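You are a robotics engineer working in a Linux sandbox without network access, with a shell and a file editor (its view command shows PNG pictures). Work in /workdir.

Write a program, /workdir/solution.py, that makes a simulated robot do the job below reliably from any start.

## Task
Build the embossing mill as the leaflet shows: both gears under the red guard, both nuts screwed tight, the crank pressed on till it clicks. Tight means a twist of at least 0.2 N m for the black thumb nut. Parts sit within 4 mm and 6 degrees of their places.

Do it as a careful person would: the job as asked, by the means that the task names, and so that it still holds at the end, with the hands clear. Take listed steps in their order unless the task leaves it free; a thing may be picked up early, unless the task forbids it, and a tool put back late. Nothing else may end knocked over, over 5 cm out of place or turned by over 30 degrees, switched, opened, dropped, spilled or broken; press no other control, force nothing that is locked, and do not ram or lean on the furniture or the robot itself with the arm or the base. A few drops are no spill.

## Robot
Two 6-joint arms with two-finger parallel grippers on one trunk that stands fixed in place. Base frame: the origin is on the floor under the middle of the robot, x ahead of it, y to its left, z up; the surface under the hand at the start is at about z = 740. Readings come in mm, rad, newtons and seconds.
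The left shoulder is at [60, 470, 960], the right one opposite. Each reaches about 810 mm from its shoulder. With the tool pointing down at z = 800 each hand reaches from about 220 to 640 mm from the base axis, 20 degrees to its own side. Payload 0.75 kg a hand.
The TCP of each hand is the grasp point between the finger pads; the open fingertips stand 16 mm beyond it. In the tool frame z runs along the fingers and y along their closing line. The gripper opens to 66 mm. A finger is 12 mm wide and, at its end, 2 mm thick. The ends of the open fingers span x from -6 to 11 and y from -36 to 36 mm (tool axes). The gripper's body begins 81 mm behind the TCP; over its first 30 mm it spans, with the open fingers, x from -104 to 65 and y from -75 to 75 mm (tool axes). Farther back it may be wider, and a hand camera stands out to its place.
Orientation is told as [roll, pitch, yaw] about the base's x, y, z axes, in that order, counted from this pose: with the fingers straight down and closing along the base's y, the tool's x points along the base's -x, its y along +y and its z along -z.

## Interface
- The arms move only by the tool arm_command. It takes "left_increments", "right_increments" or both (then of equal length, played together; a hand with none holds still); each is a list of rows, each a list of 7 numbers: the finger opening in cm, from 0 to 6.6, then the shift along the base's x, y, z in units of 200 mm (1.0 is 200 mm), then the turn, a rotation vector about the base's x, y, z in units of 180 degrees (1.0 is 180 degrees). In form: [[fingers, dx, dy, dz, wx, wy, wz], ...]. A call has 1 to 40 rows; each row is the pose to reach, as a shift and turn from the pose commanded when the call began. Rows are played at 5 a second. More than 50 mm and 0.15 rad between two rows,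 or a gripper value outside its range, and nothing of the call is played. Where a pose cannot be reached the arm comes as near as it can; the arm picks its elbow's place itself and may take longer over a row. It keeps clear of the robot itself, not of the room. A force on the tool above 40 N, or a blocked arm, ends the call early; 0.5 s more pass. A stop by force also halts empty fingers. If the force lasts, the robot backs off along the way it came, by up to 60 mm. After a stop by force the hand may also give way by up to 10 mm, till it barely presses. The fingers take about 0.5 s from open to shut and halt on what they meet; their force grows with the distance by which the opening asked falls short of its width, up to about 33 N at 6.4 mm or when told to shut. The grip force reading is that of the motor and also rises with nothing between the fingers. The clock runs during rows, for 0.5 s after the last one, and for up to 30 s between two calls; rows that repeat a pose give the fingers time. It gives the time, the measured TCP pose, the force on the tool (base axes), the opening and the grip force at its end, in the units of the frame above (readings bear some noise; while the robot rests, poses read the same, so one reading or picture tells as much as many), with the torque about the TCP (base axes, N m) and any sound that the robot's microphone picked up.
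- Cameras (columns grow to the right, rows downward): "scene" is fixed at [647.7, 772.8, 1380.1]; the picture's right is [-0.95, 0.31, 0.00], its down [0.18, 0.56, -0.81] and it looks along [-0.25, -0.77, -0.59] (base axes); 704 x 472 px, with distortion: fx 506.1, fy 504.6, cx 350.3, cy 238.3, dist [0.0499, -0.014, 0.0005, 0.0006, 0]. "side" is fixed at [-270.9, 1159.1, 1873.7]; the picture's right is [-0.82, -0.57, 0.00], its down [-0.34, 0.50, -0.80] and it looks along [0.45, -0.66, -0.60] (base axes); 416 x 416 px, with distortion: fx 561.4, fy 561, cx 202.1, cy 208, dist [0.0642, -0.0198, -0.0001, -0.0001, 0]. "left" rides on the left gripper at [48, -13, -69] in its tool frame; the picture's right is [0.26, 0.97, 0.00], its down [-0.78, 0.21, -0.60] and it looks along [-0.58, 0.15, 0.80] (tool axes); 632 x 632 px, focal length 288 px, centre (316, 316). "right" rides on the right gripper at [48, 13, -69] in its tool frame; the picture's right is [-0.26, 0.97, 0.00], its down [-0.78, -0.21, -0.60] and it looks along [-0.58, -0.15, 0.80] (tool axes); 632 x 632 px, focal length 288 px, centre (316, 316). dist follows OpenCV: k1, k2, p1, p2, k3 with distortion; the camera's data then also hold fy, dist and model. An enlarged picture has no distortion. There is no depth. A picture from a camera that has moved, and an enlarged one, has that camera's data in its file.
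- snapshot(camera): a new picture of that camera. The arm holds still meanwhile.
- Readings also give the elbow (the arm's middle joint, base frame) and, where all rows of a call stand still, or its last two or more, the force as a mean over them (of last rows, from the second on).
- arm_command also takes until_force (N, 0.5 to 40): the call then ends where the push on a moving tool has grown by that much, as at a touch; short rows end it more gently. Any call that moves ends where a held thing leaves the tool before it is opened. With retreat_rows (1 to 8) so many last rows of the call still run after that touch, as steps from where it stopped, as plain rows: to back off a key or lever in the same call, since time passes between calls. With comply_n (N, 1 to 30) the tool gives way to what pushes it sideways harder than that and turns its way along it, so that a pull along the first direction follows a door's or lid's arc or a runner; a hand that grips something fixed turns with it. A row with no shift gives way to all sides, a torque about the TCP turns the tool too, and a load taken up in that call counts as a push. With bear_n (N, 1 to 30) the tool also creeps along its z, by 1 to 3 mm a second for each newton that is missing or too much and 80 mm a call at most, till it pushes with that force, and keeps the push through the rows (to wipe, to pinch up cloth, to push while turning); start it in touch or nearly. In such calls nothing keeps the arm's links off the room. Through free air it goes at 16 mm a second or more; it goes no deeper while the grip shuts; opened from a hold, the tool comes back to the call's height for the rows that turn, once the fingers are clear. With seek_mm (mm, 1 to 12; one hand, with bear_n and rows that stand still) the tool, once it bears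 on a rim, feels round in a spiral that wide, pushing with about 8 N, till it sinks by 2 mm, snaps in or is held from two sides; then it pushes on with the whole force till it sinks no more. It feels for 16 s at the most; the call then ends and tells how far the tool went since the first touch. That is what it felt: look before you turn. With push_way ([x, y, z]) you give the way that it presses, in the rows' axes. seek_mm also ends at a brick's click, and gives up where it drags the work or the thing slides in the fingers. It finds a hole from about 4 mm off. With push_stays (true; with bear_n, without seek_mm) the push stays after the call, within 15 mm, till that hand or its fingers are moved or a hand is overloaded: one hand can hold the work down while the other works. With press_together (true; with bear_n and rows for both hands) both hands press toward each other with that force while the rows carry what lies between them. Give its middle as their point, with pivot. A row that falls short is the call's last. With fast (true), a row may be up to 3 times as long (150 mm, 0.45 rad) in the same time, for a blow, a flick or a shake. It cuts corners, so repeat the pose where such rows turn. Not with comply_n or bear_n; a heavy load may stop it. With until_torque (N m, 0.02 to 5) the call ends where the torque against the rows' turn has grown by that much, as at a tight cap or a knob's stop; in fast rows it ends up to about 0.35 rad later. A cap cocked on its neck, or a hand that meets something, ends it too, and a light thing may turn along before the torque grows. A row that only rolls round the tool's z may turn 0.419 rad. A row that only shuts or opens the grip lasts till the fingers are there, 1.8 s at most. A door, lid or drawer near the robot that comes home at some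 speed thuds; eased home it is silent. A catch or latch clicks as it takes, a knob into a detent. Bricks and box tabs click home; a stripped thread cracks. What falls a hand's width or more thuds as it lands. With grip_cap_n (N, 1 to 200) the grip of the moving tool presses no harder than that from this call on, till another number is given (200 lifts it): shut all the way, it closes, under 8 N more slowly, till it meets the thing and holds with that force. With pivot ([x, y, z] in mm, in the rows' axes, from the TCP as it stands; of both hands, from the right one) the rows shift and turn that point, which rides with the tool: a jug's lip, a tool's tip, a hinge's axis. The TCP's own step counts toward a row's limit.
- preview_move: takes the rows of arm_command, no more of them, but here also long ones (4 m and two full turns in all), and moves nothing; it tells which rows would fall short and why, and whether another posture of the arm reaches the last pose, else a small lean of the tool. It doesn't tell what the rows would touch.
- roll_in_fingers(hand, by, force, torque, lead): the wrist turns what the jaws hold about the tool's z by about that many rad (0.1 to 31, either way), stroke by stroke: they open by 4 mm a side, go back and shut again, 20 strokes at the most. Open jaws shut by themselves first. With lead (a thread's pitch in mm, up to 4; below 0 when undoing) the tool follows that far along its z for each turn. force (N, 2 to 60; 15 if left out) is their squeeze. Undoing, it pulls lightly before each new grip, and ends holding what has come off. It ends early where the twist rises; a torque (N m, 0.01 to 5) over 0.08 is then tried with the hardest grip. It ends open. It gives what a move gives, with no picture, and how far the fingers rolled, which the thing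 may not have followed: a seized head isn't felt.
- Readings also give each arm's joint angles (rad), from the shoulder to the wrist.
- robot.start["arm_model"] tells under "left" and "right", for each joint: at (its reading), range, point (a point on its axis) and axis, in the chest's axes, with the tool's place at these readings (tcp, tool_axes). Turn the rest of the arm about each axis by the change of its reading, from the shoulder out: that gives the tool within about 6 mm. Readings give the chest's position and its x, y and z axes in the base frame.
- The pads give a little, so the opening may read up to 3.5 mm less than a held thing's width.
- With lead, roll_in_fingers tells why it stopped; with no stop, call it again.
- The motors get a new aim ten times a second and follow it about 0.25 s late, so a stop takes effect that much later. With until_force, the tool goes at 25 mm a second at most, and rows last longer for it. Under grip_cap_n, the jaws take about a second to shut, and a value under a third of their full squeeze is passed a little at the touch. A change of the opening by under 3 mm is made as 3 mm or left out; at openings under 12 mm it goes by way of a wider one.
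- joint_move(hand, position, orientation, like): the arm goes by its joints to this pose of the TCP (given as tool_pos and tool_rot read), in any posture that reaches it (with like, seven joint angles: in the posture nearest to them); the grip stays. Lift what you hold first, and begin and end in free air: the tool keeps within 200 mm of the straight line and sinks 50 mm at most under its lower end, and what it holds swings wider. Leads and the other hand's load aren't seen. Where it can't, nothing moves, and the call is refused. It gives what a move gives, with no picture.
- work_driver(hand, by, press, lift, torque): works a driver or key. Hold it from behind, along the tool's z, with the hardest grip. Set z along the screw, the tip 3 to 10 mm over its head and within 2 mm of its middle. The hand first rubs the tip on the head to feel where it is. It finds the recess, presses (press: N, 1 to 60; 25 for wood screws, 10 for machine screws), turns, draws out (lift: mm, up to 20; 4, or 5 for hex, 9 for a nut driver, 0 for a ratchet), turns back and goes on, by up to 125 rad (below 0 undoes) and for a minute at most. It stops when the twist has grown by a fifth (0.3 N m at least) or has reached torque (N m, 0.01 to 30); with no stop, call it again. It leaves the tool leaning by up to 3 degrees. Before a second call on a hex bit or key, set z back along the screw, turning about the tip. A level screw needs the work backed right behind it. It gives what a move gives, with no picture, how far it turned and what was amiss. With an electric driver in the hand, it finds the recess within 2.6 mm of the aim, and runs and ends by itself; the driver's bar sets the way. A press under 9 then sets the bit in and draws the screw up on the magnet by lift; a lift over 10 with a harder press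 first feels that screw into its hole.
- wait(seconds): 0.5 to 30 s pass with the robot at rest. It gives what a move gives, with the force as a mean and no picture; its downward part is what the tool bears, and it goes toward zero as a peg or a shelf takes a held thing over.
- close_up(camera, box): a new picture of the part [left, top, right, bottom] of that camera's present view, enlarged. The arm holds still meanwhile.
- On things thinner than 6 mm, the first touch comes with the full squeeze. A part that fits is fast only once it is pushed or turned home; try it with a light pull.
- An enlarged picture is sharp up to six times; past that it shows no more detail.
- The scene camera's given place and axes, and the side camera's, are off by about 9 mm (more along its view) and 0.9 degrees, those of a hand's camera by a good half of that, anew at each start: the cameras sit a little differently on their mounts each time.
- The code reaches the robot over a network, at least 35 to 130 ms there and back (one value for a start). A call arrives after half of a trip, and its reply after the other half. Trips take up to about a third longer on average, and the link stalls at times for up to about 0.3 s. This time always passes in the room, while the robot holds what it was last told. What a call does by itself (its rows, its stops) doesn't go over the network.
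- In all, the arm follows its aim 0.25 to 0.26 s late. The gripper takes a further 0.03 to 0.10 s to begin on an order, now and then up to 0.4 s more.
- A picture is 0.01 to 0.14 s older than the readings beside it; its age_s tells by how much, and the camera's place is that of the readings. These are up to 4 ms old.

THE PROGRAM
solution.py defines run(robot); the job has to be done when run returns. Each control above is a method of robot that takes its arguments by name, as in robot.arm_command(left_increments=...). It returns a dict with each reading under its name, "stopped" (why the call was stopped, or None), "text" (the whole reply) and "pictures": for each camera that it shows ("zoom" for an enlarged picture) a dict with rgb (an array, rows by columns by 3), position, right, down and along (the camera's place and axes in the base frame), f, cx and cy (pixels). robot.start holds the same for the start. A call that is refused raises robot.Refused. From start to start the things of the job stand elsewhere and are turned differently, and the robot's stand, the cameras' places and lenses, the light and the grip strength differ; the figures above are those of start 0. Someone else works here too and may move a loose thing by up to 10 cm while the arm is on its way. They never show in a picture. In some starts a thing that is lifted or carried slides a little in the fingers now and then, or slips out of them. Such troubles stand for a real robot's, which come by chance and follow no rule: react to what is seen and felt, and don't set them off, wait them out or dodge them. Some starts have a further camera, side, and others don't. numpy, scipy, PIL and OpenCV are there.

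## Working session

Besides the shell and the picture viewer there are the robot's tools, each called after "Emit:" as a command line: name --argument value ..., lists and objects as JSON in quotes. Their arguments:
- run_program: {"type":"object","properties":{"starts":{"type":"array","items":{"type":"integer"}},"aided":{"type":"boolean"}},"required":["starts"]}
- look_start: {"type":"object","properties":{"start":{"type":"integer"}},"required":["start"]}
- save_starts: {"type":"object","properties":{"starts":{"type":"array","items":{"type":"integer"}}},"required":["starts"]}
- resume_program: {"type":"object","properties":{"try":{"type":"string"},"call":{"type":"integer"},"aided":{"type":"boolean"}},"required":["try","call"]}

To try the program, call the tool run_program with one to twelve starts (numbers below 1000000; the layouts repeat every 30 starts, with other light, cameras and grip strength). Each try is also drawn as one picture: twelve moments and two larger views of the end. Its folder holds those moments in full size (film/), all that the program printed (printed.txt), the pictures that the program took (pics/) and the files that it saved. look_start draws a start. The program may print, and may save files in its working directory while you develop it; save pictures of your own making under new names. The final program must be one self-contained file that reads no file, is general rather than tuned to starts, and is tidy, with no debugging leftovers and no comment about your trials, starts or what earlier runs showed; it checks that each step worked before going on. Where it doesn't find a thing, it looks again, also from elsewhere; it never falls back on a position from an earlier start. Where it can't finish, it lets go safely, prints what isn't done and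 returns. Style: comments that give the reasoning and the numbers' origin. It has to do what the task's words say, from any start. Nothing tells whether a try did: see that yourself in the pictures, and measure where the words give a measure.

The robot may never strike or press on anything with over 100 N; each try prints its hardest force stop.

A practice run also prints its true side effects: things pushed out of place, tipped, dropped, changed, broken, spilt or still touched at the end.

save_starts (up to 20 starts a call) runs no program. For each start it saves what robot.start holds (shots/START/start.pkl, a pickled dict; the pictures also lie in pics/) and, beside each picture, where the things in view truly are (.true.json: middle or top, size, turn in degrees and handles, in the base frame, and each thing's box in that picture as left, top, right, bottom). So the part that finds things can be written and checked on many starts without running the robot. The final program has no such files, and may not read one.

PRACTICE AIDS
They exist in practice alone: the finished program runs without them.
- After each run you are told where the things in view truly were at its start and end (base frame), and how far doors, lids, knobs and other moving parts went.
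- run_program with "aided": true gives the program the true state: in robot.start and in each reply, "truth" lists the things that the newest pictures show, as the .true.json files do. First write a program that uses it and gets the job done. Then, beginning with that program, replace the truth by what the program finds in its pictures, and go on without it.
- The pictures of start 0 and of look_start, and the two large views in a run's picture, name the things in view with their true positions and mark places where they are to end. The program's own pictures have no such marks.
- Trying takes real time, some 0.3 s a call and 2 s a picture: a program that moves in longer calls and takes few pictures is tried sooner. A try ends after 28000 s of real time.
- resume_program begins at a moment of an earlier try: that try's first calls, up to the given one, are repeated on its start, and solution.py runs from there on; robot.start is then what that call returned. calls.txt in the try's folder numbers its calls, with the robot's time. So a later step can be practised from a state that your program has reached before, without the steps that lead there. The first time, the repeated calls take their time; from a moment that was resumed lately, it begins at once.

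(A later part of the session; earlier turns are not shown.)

```bash
cd /workdir; cat src/o_job.py; cat src/i_planning.py
```

```text
# ----------------------------------------------------------------------------------------
# The job: look round, slide the base into reach, then follow the leaflet step by step.
# ----------------------------------------------------------------------------------------

# For the left hand, mirrored for the right: x, y, z, the lean outward and the turn. Between
# them they show each point of that side of the table twice, clear of the fingers.
LOOKOUTS = ((300, 140, 1040, 0.5, 1.6), (480, 220, 1100, 0.5, 1.6), (480, 380, 1100, 0.0, -1.2), (300, 300, 1100, 0.0, -0.4))
# What is kept free round the mill, in its frame: room for the hands, and more at the crank's end.
WORK_SPACE = Shape([box((-110, 150), (-100, 100), (0, 8))], (), 20.0)


class Job(Hands):
    def __init__(self, robot):
        super().__init__(robot)
        self.seats = leaflet()
        self.base.lost = True
        self.workplace = None
        self.pulls = 0
        self.clues = []             # where parts were lost
        self.setbacks = (Setback, robot.Refused, ValueError)       # the last: a fit or path with no solution
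        self.shaken = False         # a setback has left the busy hand wherever it was

    def keep_free(self):
        """The work space, and the straight way to it for as long as the base stands elsewhere."""
        here = self.calibration.place
        on_the_way = [here + np.r_[self.workplace[:2] - here[:2], 0] * t for t in np.linspace(0, 1, 5)]
        return ([Thing(WORK_SPACE, self.calibration.base(self.workplace))]
                + [Thing(self.base.shape, self.calibration.base(place)) for place in on_the_way])

    # --- finding things ---

    def lookouts(self, arms):
        """Takes the cameras over the whole table, and yields the arm at each stop."""
        for arm in arms:
            for x, y, z, lean, turn in LOOKOUTS:
                x, y = np.add((x, -arm.sign * y), self.chance.uniform(-10, 10, 2))
                heading = np.arctan2(y - arm.shoulder[1], x - arm.shoulder[0])
                arm.opening = FULL_GAP
                self.travel(arm, pose((x, y, z), rot_z(heading) @ rot_y(-lean) @ rot_z(-arm.sign * turn - heading) @ DOWN))
                yield arm

    def find_base(self):
        known = self.base in self.things
        nearby = self.tour(self.base.centre(), 280, 2 * known)
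        for arm in itertools.chain(nearby, self.lookouts(self.arms)):
            if known and self.see_base(arm, 0.5):
                break
            middle = TopView(whole_view(arm)).base_middle(self.loose_parts())
            if middle is not None:
                self.calibration.restart(middle)
                self.place_mill()
                if self.see_base(arm, 0.5):
                    break
        else:
            raise Setback('the base is not to be seen')
        self.base.lost = False
        self.things = self.others(self.base) + [self.base]

    def calibrate(self):
        """Three different views of the base bring each arm's error from 20 mm down to about 2."""
        for arm in sorted(self.arms, key=lambda arm: arm is not self.busy):
            if sum(self.see_base(arm) for _ in self.tour(self.base.centre(), 270, 3, [arm])) < 2:
                self.base.lost = True
                raise Setback('the base is not where it was')
        return True

    def missing(self):
        names = [thing.kind.name for thing in self.things if thing.kind]
        wanted = [seat.kind.name for seat in self.seats]
        return {name: wanted.count(name) - names.count(name) for name in wanted}

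    def search(self, least=0):
        """Looks for the parts whose place isn't known: where they were lost, all over the table,
        and then closely at whatever is still in doubt. It makes `least` stops in any case."""
        survey = Survey(self.things, self.missing())
        clues, self.clues = self.clues, []
        stops = [self.tour(np.r_[clue[:2], MAT_Z], 260, 3) for clue in clues]
        stops.append(self.lookouts(sorted(self.arms, key=lambda arm: arm is not self.busy)))
        stops.append(arm for point in itertools.islice(iter(survey.puzzle, None), 5) for arm in self.tour(np.array(point), 230, 2))
        for arm in itertools.chain(*stops):
            survey.add(whole_view(arm))
            if len(survey.tops) > 1:
                survey.identify()
            note('SURVEY', len(survey.spots), len(survey.findings), [kind.name for kind in survey.open_kinds()], survey=survey)
            if not survey.open_kinds() and len(survey.tops) >= least:
                break
        note('FOUND', *[f'\n      {f.kind.name} {f.centre()} up {f.T[2, :3] * 10} {np.array(f.scores) * 100}' for f in survey.result()])
        self.things += [Thing(found.shape, found.T, found.kind, found.cov + spread(1.5, 0.5)) for found in survey.result()]
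        return survey

    def look_round(self):
        """Maps the whole table: the parts, and the mats and the leaflet, which can shift as well."""
        self.clues = []
        survey = self.search(2 * len(LOOKOUTS))
        fixtures = survey.fixtures(self.things)
        self.things = [thing for thing in self.things if thing.kind] + fixtures
        if self.workplace is None:
            self.workplace = choose_workplace(fixtures, self.loose_parts())
        note('FIXTURES', *[f.corners()[:4, :2].ravel() for f in fixtures], self.workplace)
        return True

    # --- setbacks ---

    def free_hand(self):
        """After a setback: puts down what is still held, and takes the hand out of the way."""
        arm = self.busy
        if arm:
            arm.resistance = np.zeros(3)
            arm.rest()
        if arm and arm.held and arm.gap > EMPTY_GAP:
            self.set_aside(arm, self.keep_free())
        elif arm:
            if arm.held:
                self.clues.append(apply(arm.tool(), (0, 0, TIP_Z)))
                self.things, arm.held = self.others(arm.held), None
            if arm.opening == 0:
                arm.grip(min(arm.gap + 12, FULL_GAP))
            if arm.tool()[2, 3] < TABLE_Z + 170:
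                self.withdraw(arm)
        self.shaken = False

    def take_stock(self):
        if self.shaken:
            self.free_hand()
        if self.base.lost:
            self.find_base()
        for thing in [thing for thing in self.things if thing.lost]:
            self.clues.append(thing.centre())
            self.things.remove(thing)
        if self.clues:
            self.search()

    def persist(self, action, tries):
        """Repeats an action till it tells that it is done, putting things right after each setback."""
        reason = 'it takes too many moves'
        for _ in range(tries):
            try:
                self.take_stock()
                if action():
                    return
            except self.setbacks as setback:
                note('SETBACK', setback, trace=True)
                reason, self.shaken = str(setback), True
        raise Setback(reason)

    # --- sliding the base ---

    def clear_away(self, parts):
        """Takes the first of these parts that can be moved to a free spot. False if none can."""
        for part in parts:
            step = plan(self.arms, part, None, self.base.T, self.things, self.keep_free())
            if step:
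                note('CLEAR', part.kind.name, step.cost, step.arm.name, step.goal[:3, 3])
                self.pick(step.arm, part, step.grip)
                self.put_down(step.arm, step.goal)
                return True
        return False

    def slide_base(self):
        """One pull, or one part out of the way. True once the base stands well enough."""
        crowd = self.neighbours(Thing(self.base.shape, self.calibration.base(self.workplace)), ELBOW_ROOM)
        if self.clear_away(crowd + [other for part in crowd for other in self.neighbours(part, 40)]):
            return False
        left = misplacement(self.calibration.place, self.workplace)
        note('PLACE', self.calibration.place * (1, 1, 1 / DEG), left)
        if left < 35 + 3 * self.pulls:
            return True
        series = plan_pulls(self.calibration.place, self.workplace, self.arms, Ground(self.others(self.base)), self.stalled)
        note('SERIES', series[:1])
        if not series or series[0][0] > 45:
            if self.clear_away([part for area in self.keep_free()[1:] for part in self.neighbours(area, 35)]):
                return False
        self.pulls += 1
        if not any(self.pull(pin, step, count) for _, pin, step, count in series):
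            raise Setback('the base cannot be pulled into reach')
        return False

    # --- the leaflet's steps ---

    def choose_step(self, seat, parts):
        """(step, part): the cheapest next move toward filling a seat, which may be to clear away
        a part that is in the fingers' way or, failing all else, a shove."""
        def offer(step, part, more=0.0):
            options.extend([(step.cost + more, step, part)] if step else [])

        def cheapest():
            return min((cost for cost, _, _ in options), default=np.inf)

        options, keep_free = [], self.keep_free()
        for part in parts:
            offer(plan(self.arms, part, seat, self.base.T, self.things, keep_free), part)
        for part in parts if cheapest() > 2 * REGRIP + 1 else ():
            hindrances = self.hindrances(part)
            for other in dict.fromkeys(hindrances + self.neighbours(part, 50)):
                first = plan(self.arms, other, None, self.base.T, self.things, keep_free)
                then = first and plan(self.arms, part, seat, self.base.T, self.others(other), keep_free)
                offer(first, other, 1 + then.cost if then else 12 if other in hindrances else 80)
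        for part in parts if cheapest() > 10 else ():
            shove, unhindered = plan_shove(self.arms, part, self.things), plan_shove(self.arms, part, self.fixed_things())
            shoved = shove and Thing(part.shape, shifted(part.T, shove.move), part.kind)
            then = shove and plan(self.arms, shoved, seat, self.base.T, self.others(part), keep_free)
            offer(shove, part, min(then.cost, 20) if then else 20)
            for other in self.loose_parts():
                if unhindered and other is not part and unhindered.meets(part, other):
                    offer(plan(self.arms, other, None, self.base.T, self.things, keep_free), other, 15)
        if not options:
            self.things = self.fixed_things()
            self.look_round()
            raise Setback('no grip reaches the part')
        return min(options, key=lambda option: option[0])[1:]

    def sits(self, arm, seat, thing):
        """Whether a part is in its seat, by one picture; None if it doesn't show there."""
        goal, way = self.base.T @ thing.fitted, self.base.T[:3, :3] @ seat.way
        thing.T, thing.cov = goal, spread(0.5, 1)
        thing.cov[:3, :3] += np.outer(way, way) * (2 + seat.early / 2) ** 2
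        swings = seat.kind.name == 'crank'      # round the roller, and a little on it
        thing.cov[3:, 3:] += np.outer(way, way) * (15 * DEG * swings) ** 2
        if self.see(arm, thing, 4) is None:
            return None
        seen = inv(self.base.T) @ thing.T
        off = seen[:3, 3] - seat.T[:3, 3]
        off[2] -= np.clip(off[2], -2.5, 0)      # it cannot be too low: pictures tell distances least well
        along = np.clip(off @ seat.way, *seat.run)
        note('SITS', off, seat.kind.angle(seat.T, seen) / DEG)
        # Three quarters of the 4 mm and 6 degrees that are allowed; the rest is for measuring.
        if norm(off - along * seat.way) > 3 or seat.kind.angle(seat.T, seen) > (4.5 + 4 * swings) * DEG:
            return False
        thing.fitted = pose(seat.T[:3, 3] + along * seat.way, seen[:3, :3] if swings else thing.fitted[:3, :3])
        return True

    def check_seat(self, seat):
        """Looks, from elsewhere too if need be, whether a part sits. If not, it is loose again."""
        thing, seen = seat.thing, []
        for arm in itertools.chain([self.busy], self.tour(thing.centre(), 190, 3)):
            self.check_base(arm)
            verdict = self.sits(arm, seat, thing)
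            if verdict:
                return self.place_mill()
            seen += [] if verdict is None else [thing.T]
            if len(seen) == 2:
                break
        seat.thing, seat.done, thing.fitted, thing.lost = None, False, None, not seen
        thing.T = seen[-1] if seen else thing.T
        raise Setback('it does not sit in its place')

    def fit(self, arm, seat, goal):
        thing = arm.held
        for each in self.arms:
            each.clicks = 0
        fitting = Fitting(self, arm, seat, goal)
        try:
            fitting.insert()
        except Setback as setback:
            note('FIT', setback)
            if arm.gap > EMPTY_GAP:     # if it has slipped out instead, it may have fallen into place
                fitting.back_out()
                raise
        seat.thing, thing.fitted = thing, goal
        if seat.kind.name == 'nut' and arm.gap > EMPTY_GAP:
            arm.held = None
            return self.screw(arm, seat, fitting.height, True)
        if any(seat.run):
            thing.fitted = shifted(seat.T, seat.way * np.clip(fitting.height, *seat.run))
        self.let_go(arm)
        self.withdraw(arm, 30 + seat.rise)
        self.place_mill()
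        self.check_seat(seat)
        seat.done = not any(seat.run)

    def screw(self, arm, seat, left, gripped):
        Screwing(self, arm, seat, left).screw(gripped)
        self.withdraw(arm)
        self.check_seat(seat)
        seat.done = True

    def fasten(self, seat):
        """For a part that is in place but not yet fast, or not yet checked."""
        if seat.kind.name == 'crank':
            press_crank(self, seat)
            seat.thing.fitted = pose(seat.T[:3, 3] - 5 * seat.way, seat.thing.fitted[:3, :3])
            self.park()
            next(self.tour(seat.thing.centre(), 190, 1), None)
        self.check_seat(seat)
        if seat.kind.name == 'nut':
            above = by_the_tips(seat.thing.centre() + 30 * UP, DOWN)
            arm = min(self.arms, key=lambda arm: strain(arm, above[None])[0])
            arm.opening = NUT_OPENING
            self.travel(arm, above)
            self.check_base(arm)
            arm.settle(shifted(above, -30 * UP), 2.5)
            self.screw(arm, seat, seat.thing.fitted[2, 3] - seat.T[2, 3], False)
        seat.done = True

    def bring(self, seat, parts):
        """One move toward having one of these parts in the seat."""
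        step, part = self.choose_step(seat, parts)
        note('PLAN', part.kind.name, step.cost, step.arm.name, getattr(step, 'final', 'SHOVE'), part.centre(), step.move if isinstance(step, Shove) else step.goal[:3, 3])
        if isinstance(step, Shove):
            return self.shove(part, step)
        self.pick(step.arm, part, step.grip)
        return self.fit(step.arm, seat, step.goal) if step.final else self.put_down(step.arm, step.goal)

    def fill(self, seat):
        """One move toward having this step of the leaflet done. True once it is."""
        parts = [part for part in self.loose_parts() if part.kind is seat.kind]
        if seat.thing:
            self.fasten(seat)
        elif misplacement(self.calibration.place, self.workplace) > 100 + 3 * self.pulls:
            self.slide_base()
        elif parts:
            self.bring(seat, parts)
        else:
            self.search()
            raise Setback('the part was not found')
        return seat.done

    def inspect(self):
        """A last look at the outer parts, which later steps may have knocked."""
        unseen = [seat for seat in self.seats if seat.kind.name in ('plate', 'nut', 'guard', 'table', 'crank')]
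        for arm in self.tour(self.base.centre(), 230, 3):
            self.check_base(arm)
            unseen = [seat for seat in unseen if not self.sits(arm, seat, seat.thing)]
            self.place_mill()
            if not unseen:
                break
        for seat in unseen:
            seat.done = False
        return True

    def build(self):
        for arm in self.arms:
            find_mount(arm, View(arm, self.robot.start['pictures'][arm.name]))
            if arm.tool()[1, 3] > SHELF[1] - 50:        # up and back first, to pass the shelf
                arm.swing([raised(arm.q, 0.3)])
            arm.jump(self.parking(arm))
        self.persist(self.calibrate, 4)
        self.persist(self.look_round, 3)
        checkpoint(self, 'surveyed')
        self.persist(self.slide_base, 40)
        checkpoint(self, 'dragged')
        self.assemble()

    def assemble(self):
        for inspected in (False, True):
            for seat in self.seats:
                if not seat.done:
                    self.persist(lambda: self.fill(seat), 25)
                    checkpoint(self, seat.kind.name)
            if not inspected:
                self.persist(self.inspect, 3)

    def leave(self):
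        """Lets go of what is still held, and takes the hands clear."""
        for _ in range(3):
            try:
                if self.shaken:
                    self.free_hand()
                return self.park()
            except self.setbacks:
                self.shaken = True


def run(robot):
    job = Job(robot)
    try:
        job.build()
        print('The embossing mill is built.')
    except job.setbacks as setback:
        undone = ', '.join(seat.kind.name for seat in job.seats if not seat.done)
        print(f'Stopped, because {setback}. Not done: {undone}.')
    finally:
        job.leave()
# ----------------------------------------------------------------------------------------
# Choosing grips. A part goes straight to its seat if one grip serves at both ends; if not, it
# is put down on the way, nearer or turned over, and gripped anew. Costs are in units of risk,
# weighed by judgement: one more grip counts 2.
# ----------------------------------------------------------------------------------------

REGRIP = 2.0
BACK_OFF = 30.0         # the last stretch before a grip is straight along the fingers
HAND_HULL = np.vstack([FINGERS[side].corners + Y * side * 20 for side in (1, -1)] + [PALM.corners])


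def strain(arm, tools):
    """The cost of working with the tool at these poses; infinite where it cannot."""
    costs = np.full(tools.shape[:-2], np.inf)
    steep = np.argwhere(-tools[..., 2, 2] > np.cos(58 * DEG))
    for first in range(0, len(steep), 4000):        # in lots, to spare memory
        index = tuple(steep[first:first + 4000].T)
        T = tools[index]
        q = np.nan_to_num(arm.solve(T))
        tilt = np.arccos(-T[:, 2, 2].clip(-1, 1))
        # Near full stretch the elbow (bent 1.15 rad at 540 mm, 0.45 at 600) hardly steers the hand.
        cost = 6 * (1.15 - q[:, 2]).clip(0, None) ** 2 + 1.2 * tilt ** 2 + 0.1 * q[:, 3] ** 2 + 0.01 * q[:, 5] ** 2
        # Far out and low down it is the shoulder's stop that limits the reach, so it is used in full.
        cost += 12 * (q[:, 1] - arm.high[1] + 0.12).clip(0, None)
        fine = (((q > arm.low + 0.1) & (q < arm.high - (0.1, 0.02, 0.1, 0.1, 0.1, 0.1))).all(1)
                & (q[:, 2] > 0.42) & (q[:, 2] < 2.6) & (q[:, 4] > 0.25) & (abs(q[:, 3]) < 1.7))
        hull = HAND_HULL @ np.swapaxes(T[fine, :3, :3], 1, 2) + T[fine, None, :3, 3]
        room = furniture_clearance(hull)
        cost[fine] += 0.04 * (15 - room[:, -len(PALM.corners):].min(1, initial=FAR)).clip(0, None)
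        fine[fine] = room.min(1, initial=FAR) > 0
        costs[index] = np.where(fine, cost, np.inf)
    return costs


def backed(T, mm):
    return shifted(T, -mm * T[:3, 2])


def by_the_tips(point, R, tip_x=TIP_X):
    """The tool's pose that has the fingertips at this point."""
    return pose(point, R) @ pose((-tip_x, 0, -TIP_Z))


def lifted(T, d):
    T = T.copy()
    T[..., :3, 3] += d
    return T


def lifting(arm, tools):
    """The strain of taking a thing up, or putting it down, at these poses."""
    return np.maximum(strain(arm, tools), strain(arm, lifted(tools, UP * 40)))


def crowding(room):
    """The cost of passing things by so little; the hand's place is good to about 1.5 mm."""
    return np.inf if room < 0.5 else 0.12 * max(4.5 - room, 0) ** 2


def best_opening(T, width, things):
    """(cost, opening) for coming in to a grip: wide is surer, unless it is crowded."""
    options = []
    for spare, cost in ((14, 0.0), (7, 0.4)):
        gap = min(width + spare, FULL_GAP)
        room = hand_clearance(T, gap, things)
        for back in (12, BACK_OFF) if room > 0.5 else ():
            room = min(room, hand_clearance(shifted(T, -back * T[:3, 2]), gap, things))
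        options.append((cost + crowding(room), gap))
        if options[0][0] < 0.4:
            break
    return min(options)


def grounded(thing, things):
    """Its pose, lifted out of the mat or table into which the readings' errors may have sunk it."""
    corners = thing.corners()
    sunk = -clearance(corners, np.zeros(len(corners)), [other for other in things if not other.kind])
    return shifted(thing.T, UP * np.clip(sunk, 0, 5))


def pick_costs(arm, thing, things):
    kind = thing.kind
    tools = grounded(thing, things) @ kind.grips
    costs = lifting(arm, tools) + kind.costs
    costs[np.isinf(strain(arm, lifted(tools, -BACK_OFF * tools[:, :3, 2])))] = np.inf
    for g in np.flatnonzero(costs < np.inf):
        costs[g] += best_opening(tools[g], kind.widths[g], things)[0]
    for R in thing.failed:
        costs += 1.0 * np.exp(8 * ((tools[:, :3, :3] * R).sum((1, 2)) - 3))      # halved at 17 degrees from it
    return costs


def seat_costs(arm, seat, base, things):
    """For each grip the least cost of fitting the part, and the part's pose in the mill for it."""
    kind = seat.kind
    goals = np.array([seat.T @ pose(R=R) for R in kind.turns])
    out = base[:3, :3] @ seat.way
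    tools = lifted((base @ goals)[:, None] @ kind.grips, out * seat.early)
    costs = 1.5 * np.maximum(strain(arm, tools), strain(arm, lifted(tools, base[:3, :3] @ seat.outset - out * seat.early)))
    if kind.name == 'nut':
        costs[tools[..., 2, 2] > -0.999] = np.inf
        costs += 0.3 * (np.nan_to_num(arm.solve(tools))[..., 5] * arm.sign + 1).clip(0, None)     # room for a first stroke
    if seat.foot:
        # From outside, the camera sees down the part's side, and so where its foot is.
        sight = unit(apply_each(tools, arm.mount[:3, 3]) - (base @ seat.T)[:3, 3])
        costs += 3 * (0.45 - sight @ base[:3, :3] @ seat.outward).clip(0, None)
        leaned = [(base @ seat.leaning(side, height=5) @ goals)[:, None] @ kind.grips for side in seat.sides]
        costs += 0.3 * np.minimum(strain(arm, leaned[0]), strain(arm, leaned[1]))
    known = {}
    for s, g in np.argwhere(costs < np.inf):
        key = tuple(tools[s, g].round(2).ravel())
        if key not in known:
            known[key] = crowding(hand_clearance(tools[s, g], kind.widths[g] + 5, things) + 1)
        costs[s, g] += known[key] + kind.costs[g]
    return costs.min(0), goals[costs.argmin(0)]


def lying_places(kind, spots):
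    return [kind.resting(down, k * np.pi / 8, (*spot, TABLE_Z)) for spot in spots for down in kind.stands for k in range(16)]


def free_spots(arms, things, radius):
    """Bare places on the table for a part: a few for each arm, and one that both can reach."""
    ground = Ground(things)
    grid = np.stack(np.meshgrid(np.arange(270, 560, 10.0), np.arange(-450, 451, 10.0)), -1).reshape(-1, 2)
    room = ground.room(grid) * on_table(grid, things)
    grid, room = grid[room > radius + 12], room[room > radius + 12]
    reach = [np.linalg.norm(grid - arm.shoulder[:2], axis=1) for arm in arms]
    spots = []
    for miss, count in [(abs(r - 400) / 4, 4) for r in reach] + [(np.maximum(*reach), 1)]:
        merit = np.minimum(room, 110) - miss
        for _ in range(count if len(grid) else 0):
            spots.append(grid[merit.argmax()])
            merit = np.where(np.linalg.norm(grid - spots[-1], axis=1) < 70, -np.inf, merit)
    return spots


class Step:
    """Which arm takes the part by which grip, and the pose to bring it to."""

    def __init__(self, cost, arm, grip, goal, final):
        self.cost, self.arm, self.grip, self.goal, self.final = cost, arm, grip, goal, final


def plan(arms, thing, seat, base, things, keep_free=()):
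    """The first step of the cheapest way to its seat (without one: to a free spot), or None."""
    kind, others = thing.kind, [other for other in things if other is not thing]
    picks = np.array([pick_costs(arm, thing, others) for arm in arms])
    best = None
    if seat:
        ends, goals = map(np.array, zip(*[seat_costs(arm, seat, base, others) for arm in arms]))
        a, g = np.unravel_index((picks + ends).argmin(), picks.shape)
        best = Step(picks[a, g] + ends[a, g], arms[a], g, goals[a, g], True)
    places = lying_places(kind, free_spots(arms, others + list(keep_free), kind.shape.radius))
    if places and not (best and best.cost < REGRIP + 0.5):
        lots = np.reshape(places, (-1, 16, 1, 4, 4))
        stages = np.array([np.vstack([lifting(arm, lot @ kind.grips) for lot in lots]) for arm in arms]) + kind.costs
        checked = np.zeros(stages.shape, bool)
        for _ in range(300):
            # Backward from the seat: the cost of all that is left once the part lies at each place.
            left, chains = ends if seat else np.zeros_like(picks), []
            for _ in range(3 if seat else 1):
                onward = stages + left[:, None]
                lying = onward.min((0, 2)) + REGRIP
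                chains.append((onward, stages + lying[:, None]))
                left = chains[-1][1].min(1)
            totals = np.array([picks + down.min(1) for _, down in chains])
            k, a, g = np.unravel_index(totals.argmin(), totals.shape)
            if not totals[k, a, g] < (best.cost if best else np.inf):
                break
            step = Step(totals[k, a, g], arms[a], g, places[chains[k][1][a, :, g].argmin()], False)
            used = []
            for onward, down in chains[k::-1]:
                p = down[a, :, g].argmin()
                used.append((a, p, g))
                a, g = np.unravel_index(onward[:, p].argmin(), picks.shape)
                used.append((a, p, g))
            # Room for the hand takes long to work out, so only the grips of this series get it.
            hoped = step.cost
            for a, p, g in {index for index in used if not checked[index]}:
                extra = best_opening(places[p] @ kind.grips[g], kind.widths[g], others)[0]
                checked[a, p, g] = True
                stages[a, p, g] += extra
                step.cost += extra
            best = step if not best or step.cost < best.cost else best
            if best.cost < hoped + 0.4:
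                break
    return best if best and best.cost < np.inf else None
```

```bash
cd /workdir; cat src/l_hands.py
```

```text
# ----------------------------------------------------------------------------------------
# Getting about, looking, picking up and putting down.
# ----------------------------------------------------------------------------------------

EMPTY_GAP = 4.0     # shut fingers read less than this; the thinnest grip reads 6


class Hands:
    def __init__(self, robot):
        self.robot = robot
        self.arms = [Arm(robot, 'left'), Arm(robot, 'right')]
        self.calibration = Calibration(self.arms)
        self.base = Thing(SHAPES['base'], self.calibration.base(), KINDS['base'])
        self.things = []
        self.busy = None            # the arm that is not parked
        self.stalled = []           # steps in which pulls of the base were stopped of late
        self.chance = np.random.default_rng(1)

    def others(self, thing):
        return [other for other in self.things if other is not thing]

    def loose_parts(self):
        return [thing for thing in self.others(self.base) if thing.kind and thing.fitted is None]

    def fixed_things(self):
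        return [thing for thing in self.things if thing not in self.loose_parts()]

    def neighbours(self, thing, mm):
        """The loose parts that come this near to a thing, nearest first."""
        ground = Ground([thing])
        gaps = [(ground.room(other.corners()).min(), other) for other in self.loose_parts() if other is not thing]
        return [other for gap, other in sorted(gaps, key=lambda pair: pair[0]) if gap < mm]

    def hindrances(self, part):
        """The loose parts that are in the way of the grip that would be best without them."""
        loose, fixed = [other for other in self.loose_parts() if other is not part], self.fixed_things()
        costs = np.min([pick_costs(arm, part, fixed) for arm in self.arms], 0)
        T, width = grounded(part, fixed) @ part.kind.grips[costs.argmin()], part.kind.widths[costs.argmin()]
        return [other for other in loose if costs.min() < np.inf and best_opening(T, width, [other]) > best_opening(T, width, [])]

    def parking(self, arm):
        """High over its own side, out of the other arm's way."""
        return arm.inverse(pose((330, -400 * arm.sign, 1080), DOWN))

    def park(self):
        if self.busy:
            if self.busy.adrift:
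                self.busy.rest()
            self.busy.swing(route(self.busy, self.parking(self.busy), self.things), fast=not self.busy.held)
            self.busy = None

    def travel(self, arm, T):
        if self.busy is not arm:
            self.park()
            arm.jump(self.parking(arm))     # a stop of either hand resets both commands
        if arm.adrift:
            arm.rest()
        self.busy = arm
        goal = arm.solve(T)
        if np.isnan(goal).any():
            raise Setback('it is out of reach')
        stopped = arm.swing(route(arm, goal, self.things), fast=not arm.held)
        note('travel', change(arm.tool(), T)[:3], (arm.q - goal) * 1000, stopped or '')
        if stopped or abs(arm.q - goal).max() > 0.1:
            raise Setback('the arm was stopped on its way')
        arm.retrim(goal)

    # --- looking ---

    def viewpoint(self, point, distance, arms, earlier):
        """(arm, tool pose) for looking at a point, unlike the `earlier` poses. None if there is none."""
        options = []
        for arm in arms:
            heading = np.arctan2(*(point - arm.shoulder)[1::-1])
            for tilt, side, roll, far in itertools.product((0, 0.25, 0.5, 0.75), (-0.8, 0, 0.8), (-1.5, 0, 1.5), (1, 1.3, 1.7)):
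                R = rot_z(heading + side) @ rot_y(-tilt) @ rot_z(roll) @ DOWN
                # Seen nearly along the tool's axis, a thing shows clear of the fingers.
                way = R @ unit((-0.1, 0, 1))
                T = pose(point - way * distance * far - R @ arm.mount[:3, 3], R)
                cost = 3 * (far - 1) + 3 * abs(np.arccos(-way[2]) - 0.5) + 0.3 * abs(roll) + 0.5 * (arm is not self.busy)
                cost += sum(15 * max(R[:, 2] @ E[:3, 2] - 0.85, 0) + 2 * np.exp((R * E[:3, :3]).sum() - 3) for E in earlier)
                options.append((cost + 0.3 * self.chance.random() + 0.5 * strain(arm, T[None])[0], arm, T))
        for cost, arm, T in sorted(options, key=lambda option: option[0]):
            eye = apply(T, arm.mount[:3, 3])
            sight = np.linspace(eye, point + 60 * unit(eye - point), 30)
            if (cost < np.inf and hand_clearance(T, FULL_GAP, self.things) > 15
                    and clearance(sight, np.zeros(30), self.things) > 6):
                return arm, T
        return None

    def tour(self, point, distance, count, arms=None):
        """Takes a camera to different viewpoints of a point, and yields the arm at each."""
        earlier = []
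        for _ in range(count):
            choice = self.viewpoint(point, distance, arms or self.arms, earlier)
            if choice:
                arm, T = choice
                earlier.append(T)
                arm.opening = FULL_GAP
                self.travel(arm, T)
                yield arm

    def in_the_way(self, view, thing):
        if view.arm.held:
            view.arm.held.T = view.arm.tool(view.q) @ view.arm.hold
        return screens(view, thing, self.things)

    def place_mill(self):
        self.base.T = self.calibration.base()
        for thing in self.things:
            if thing.fitted is not None:
                thing.T = self.base.T @ thing.fitted

    def see_base(self, arm, least=0.42):
        view = close_view(arm, self.base.corners(), 20)
        fit = self.calibration.fit_base(view, self.in_the_way(view, self.base))
        note('base', round(fit.score, 2), fit.count, show=(view, self.base.shape, fit.T))
        if fit.score < least or fit.count < 40:
            return False
        surprise = self.calibration.surprise(view, fit)
        if surprise > 35:       # the base has moved, unless the fit is a poor one
            note('   SURPRISE', surprise, fit.score)
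            if fit.score < 0.53:
                return False
            self.calibration.loosen(15, 8)
        self.calibration.learn(view, fit)
        self.place_mill()
        return True

    def check_base(self, arm):
        if not self.see_base(arm):
            self.base.lost = True
            raise Setback('the base is not where it was')

    def see(self, arm, thing, slide, least=None):
        """Looks at a thing that should be about where it was. Gives how far off it is, or None."""
        view = close_view(arm, thing.corners(), slide + 8)
        cov = thing.cov + spread(0.4 * slide, 0.5 * slide)
        blockers = self.in_the_way(view, thing)
        fit = refine(thing.shape, thing.T, cov, view.camera(), view, blockers, slide)
        fit = other_way_up(thing.kind, fit, view.camera(), view, blockers) or fit
        note('see', thing.kind.name, round(fit.score, 2), fit.count, change(thing.T, fit.T)[:3], change(thing.T, fit.T)[3:] / DEG, fit.T[:3, 3],
             show=(view, thing.shape, inv(view.camera()) @ fit.T))
        if fit.score < (least or thing.kind.least) or fit.count * thing.shape.step < 2.5 * thing.shape.radius:
            return None
        moved = thing.kind.apart(thing.T, fit.T)
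        thing.T, thing.cov = fit.T, fit.cov
        return moved

    def see_held(self, arm, view=None):
        """Measures how the part sits in the fingers. It is sought ever farther from where it sat
        till it shows about as well as it did before. False if it isn't seen."""
        thing = arm.held
        if arm.gap < EMPTY_GAP:
            raise Setback('it slipped out of the fingers')
        view = view or close_view(arm, apply(arm.tool() @ arm.hold, thing.shape.corners), 12)
        # Between the fingers it can slide and swing, but hardly go sideways.
        pinch = carry(arm.hold[:3, 3] - (TIP_X, 0, TIP_Z - 2))
        best, blockers = None, self.in_the_way(view, thing)
        for slide, doubt, margin in ((0, 1, 0.0), (3, 1, 0.03), (10, 3, 0.08)):
            cov = pinch @ spread((2 * doubt, 0.4, 2 * doubt), (1.5, 5 * doubt, 1.5)) @ pinch.T
            fit = refine(thing.shape, arm.hold, cov, arm.mount, view, blockers, slide)
            # A jump has to fit clearly better, and not just by showing fewer edges.
            if not best or (fit.score > best.score + margin and (fit.score - 0.15) * fit.count > (best.score - 0.15) * best.count):
                best = fit
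            if best.score > max(thing.kind.least + 0.05, arm.hold_score - 0.1):
                break
        note('held', round(best.score, 2), slide, change(arm.hold, best.T)[:3], change(arm.hold, best.T)[3:] / DEG, arm.gap,
             show=(view, thing.shape, inv(arm.mount) @ best.T))
        other = other_way_up(thing.kind, best, arm.mount, view, blockers)
        if other:
            arm.hold, arm.hold_score, thing.origin = other.T, other.score, thing.origin @ thing.kind.flip
            raise Setback('it is the other way up')
        if best.score < thing.kind.least:
            return False
        arm.hold, arm.hold_score = best.T, best.score
        return True

    # --- gripping ---

    def approach(self, arm, thing, g):
        """Brings the open hand to a little before the grip."""
        others = self.others(thing)
        T = grounded(thing, others) @ thing.kind.grips[g]
        arm.opening = best_opening(T, thing.kind.widths[g], others)[1]
        for back in (75, 50, BACK_OFF):
            start = backed(T, back)
            if np.isfinite(strain(arm, start[None])[0]) and all(
                    hand_clearance(backed(T, b), arm.opening, others) > 3 for b in np.arange(back, BACK_OFF, -15)):
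                break
        self.travel(arm, start)

    def check_place(self, arm, thing, slide, limit):
        moved = self.see(arm, thing, slide)
        thing.lost = moved is None
        if thing.lost or moved > limit:
            raise Setback('it is not where it was')

    def close_on(self, arm, thing, g):
        width = thing.kind.widths[g]
        arm.settle(thing.T @ thing.kind.grips[g], 2.5)
        arm.grip(0)
        note('gap', arm.gap, width)
        if not width - 4.5 < arm.gap < width + 3.5:
            raise Setback('the fingers did not close on it')

    def pick(self, arm, thing, g):
        G, others = thing.kind.grips[g], self.others(thing)
        thing.failed.append((thing.T @ G)[:3, :3])      # till it has been let go where it should
        self.approach(arm, thing, g)
        self.check_place(arm, thing, 8, 18)
        for other in self.neighbours(thing, 35):
            self.see(arm, other, 5, other.kind.clear)
        cost, arm.opening = best_opening(grounded(thing, others) @ G, thing.kind.widths[g], others)
        if cost == np.inf or strain(arm, (thing.T @ G)[None])[0] == np.inf:
            raise Setback('there is no room for the fingers')
        arm.follow(arm.line(backed(thing.T @ G, 16)))
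        self.check_place(arm, thing, 3, 6)
        self.close_on(arm, thing, g)
        # Shutting centres the part and squares it to the fingers; the rest of the miss stays.
        miss = change(inv(G), inv(arm.tool()) @ thing.T)
        arm.held, arm.hold, arm.hold_score = thing, nudge(inv(G), miss * (1, 0, 1, 0, 1, 0)), 0.9
        thing.origin = thing.T
        in_mill = Ground([self.base]).room(thing.centre()) == 0
        lift = max(40, in_mill * (TABLE_Z + STUD_TOP + 10 - thing.corners()[:, 2].min()))
        arm.follow(arm.line(shifted(arm.tool(), UP * lift)))
        if not self.see_held(arm):
            raise Setback('it does not show in the fingers')

    def withdraw(self, arm, mm=45.0):
        """Draws the open hand back along its fingers, or as much of that as it can."""
        for way in (backed(arm.tool(), mm), shifted(arm.tool(), UP * mm)):
            path = arm.line(way)
            if (path[:, 2] > 0.35).all():
                return arm.follow(path, hold=0)
        return arm.swing([raised(arm.q, mm / 500)])

    def let_go(self, arm, spare=7.0):
        thing, arm.held = arm.held, None
        thing.T, thing.cov = arm.tool() @ arm.hold, spread(2, 4)
        arm.grip(min(arm.gap + spare, FULL_GAP))

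    def put_down(self, arm, place):
        thing = arm.held
        self.travel(arm, shifted(place, UP * 35) @ inv(arm.hold))
        self.see_held(arm)
        arm.follow(arm.line(shifted(place, UP * 8) @ inv(arm.hold)), hold=0)
        arm.follow(arm.line(shifted(place, -UP * 1.5) @ inv(arm.hold), 3.0))
        self.let_go(arm, 10)
        self.withdraw(arm)
        thing.failed = []
        self.check_place(arm, thing, 5, np.inf)

    def set_aside(self, arm, keep_free):
        """Puts down what the hand holds: on a free spot if that suits the grip, else where it was."""
        thing, others = arm.held, self.others(arm.held)
        places = lying_places(thing.kind, free_spots(self.arms, others + keep_free, thing.shape.radius))
        tools = np.reshape(places, (-1, 4, 4)) @ inv(arm.hold)
        costs = lifting(arm, tools)
        fitting = (places[k] for k in np.argsort(costs) if costs[k] < np.inf and hand_clearance(tools[k], arm.gap + 10, others) > 0)
        self.put_down(arm, next(fitting, thing.origin))

    def find_again(self, thing, slide):
        """Looks at a thing from a good viewpoint, or from two if need be."""
        thing.lost = all(self.see(arm, thing, slide) is None for arm in self.tour(thing.centre(), 240, 2))
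        if thing.lost:
            raise Setback('it is not where it was')

    def shove(self, thing, shove):
        arm, before = shove.arm, thing.centre()
        self.find_again(thing, 8)
        if norm(thing.centre() - before) > 8:
            return
        start = shifted(shove.start, thing.centre() - before)
        self.travel(arm, shifted(start, UP * 45))
        arm.grip(0)
        arm.settle(shifted(start, UP * 6), 3)
        arm.resistance = UP * SHOVE_N
        arm.follow(arm.line(start, 3.0))
        note('pressed', change(start, arm.tool())[:3], arm.force)
        way, length = unit(shove.move), norm(shove.move)
        arm.resistance = SHOVE_N * (UP - 0.4 * way)
        # Fingers that have slid off the part would drag the mat along, so it is watched.
        stages = [0, *np.arange(15, length - 10, 35), length]
        for first, last in zip(stages, stages[1:]):
            before = arm.tool()
            stopped = arm.follow(arm.line(shifted(start, way * last), 4.0, shifted(start, way * first)))
            thing.T = shifted(thing.T, change(before, arm.tool())[:3] * (1, 1, 0))
            thing.cov = spread((3, 3, 2), (3, 3, 6))
            behind = self.see(arm, thing, 15)
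            note('shoved', way * last, change(start, arm.tool())[:3], arm.force, behind)
            if stopped or behind is None or behind > 10:
                thing.balked.append(way)
                break
        arm.resistance = np.zeros(3)
        arm.follow(arm.line(shifted(arm.tool(), UP * 45)))
        thing.cov = spread((5, 5, 2), (3, 3, 8))
        self.find_again(thing, 15)

    # --- sliding the base ---

    def pull(self, pin, step, count):
        """Makes one pull, or as much of it as a hand can follow. False if none can begin it."""
        kind, others = self.base.kind, self.others(self.base)
        near = np.flatnonzero(abs(apply_each(kind.grips, (TIP_X, 0, TIP_Z))[:, 0] - pin[0]) < 5)
        pins = apply_each(kind.grips[near], (TIP_X, 0, TIP_Z))[:, :2]
        places = [np.tile(self.calibration.place, (len(near), 1))]
        for _ in range(count):
            places.append(dragged(places[-1], pins, step))
        tools = np.array([[self.calibration.base(p) for p in row] for row in places]) @ kind.grips[near]
        options = []
        for arm in self.arms:
            costs = strain(arm, tools) + 2 * (1.3 - np.nan_to_num(arm.solve(tools)[..., 2])).clip(0, None)
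            costs[0] += strain(arm, lifted(tools[0], -50 * tools[0, :, :3, 2]))
            costs[1:][abs(np.diff(arm.solve(tools)[..., 5], axis=0)) > 1] = np.inf
            costs = np.maximum.accumulate(costs)
            # Pushing away from the shoulder meets the most friction in the joints.
            costs += max(unit(step) @ unit(tools[0, 0, :2, 3] - arm.shoulder[:2]), 0) + 0.4 * arm.stalls
            for k, n in enumerate(np.isfinite(costs).sum(0) - 1):
                if n >= min(count, 3):
                    options.append((costs[n, k] + kind.costs[near[k]] + 0.4 * (count - n), arm, k, n))
        for _, arm, k, n in sorted(options, key=lambda option: option[0]):
            if min(hand_clearance(T, 60, others) for T in tools[:n + 1:2, k]) > 4:
                break
        else:
            return False
        g = near[k]
        note('pull', arm.name, pin, step, count, n, kind.widths[g], np.arccos(-tools[0, k, 2, 2]) / DEG)
        arm.opening = min(kind.widths[g] + 16, FULL_GAP)
        start = next(T for T in (backed(tools[0, k], mm) for mm in (85, 70, 50)) if np.isfinite(strain(arm, T[None])[0]))
        self.travel(arm, start)
        self.check_base(arm)
        arm.follow(arm.line(backed(self.base.T @ kind.grips[g], 10)), hold=0)
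        self.close_on(arm, self.base, g)
        for first in range(0, n, 5):
            places = [self.calibration.place]
            for _ in range(int(min(5, n - first) * norm(step) / DRAG_ROW_MM)):
                places.append(dragged(places[-1], pins[k], unit(step) * DRAG_ROW_MM))
            path = arm.solve(np.array([self.calibration.base(p) for p in places[1:]]) @ kind.grips[g])
            if np.isnan(path).any() or abs(path[:, 5] - arm.q[5]).max() > 1:
                break
            # On the way out the shoulder's friction reads as an upward force, which lifting cancels.
            lift = 5 + 4 * unit(step) @ unit(arm.tool()[:2, 3] - arm.shoulder[:2])
            arm.resistance = -np.r_[DRAG_N * unit(step), lift]
            stopped = arm.follow(path, hold=1, ease=4)
            T = arm.tool() @ inv(kind.grips[g])
            note('  pulled', change(arm.tool(), arm.tool(path[-1]))[:3], arm.force, arm.gap, places[-1] * (1, 1, 1 / DEG), stopped or '')
            self.calibration.place = np.r_[T[:2, 3], places[-1][2] + wrap(np.arctan2(T[1, 0], T[0, 0]) - places[-1][2])]
            self.calibration.loosen(*((10, 8) if stopped else (4, 4)))
            self.place_mill()
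            arm.stalls += bool(stopped)
            self.stalled = self.stalled + [step] if stopped else self.stalled[1:]
            if not self.see_base(arm) or stopped or arm.gap < kind.widths[g] - 4:
                break
            note('    crept', change(arm.tool(), self.base.T @ kind.grips[g])[:3])
            if norm(change(arm.tool(), self.base.T @ kind.grips[g])[:3]) > 6:       # the fingers creep off the post
                break
        arm.resistance = np.zeros(3)
        arm.follow([arm.q], hold=0)
        arm.grip(min(kind.widths[g] + 16, FULL_GAP))
        self.withdraw(arm, 80)
        self.calibration.loosen(2, 2)
        self.check_base(arm)
        return True
```

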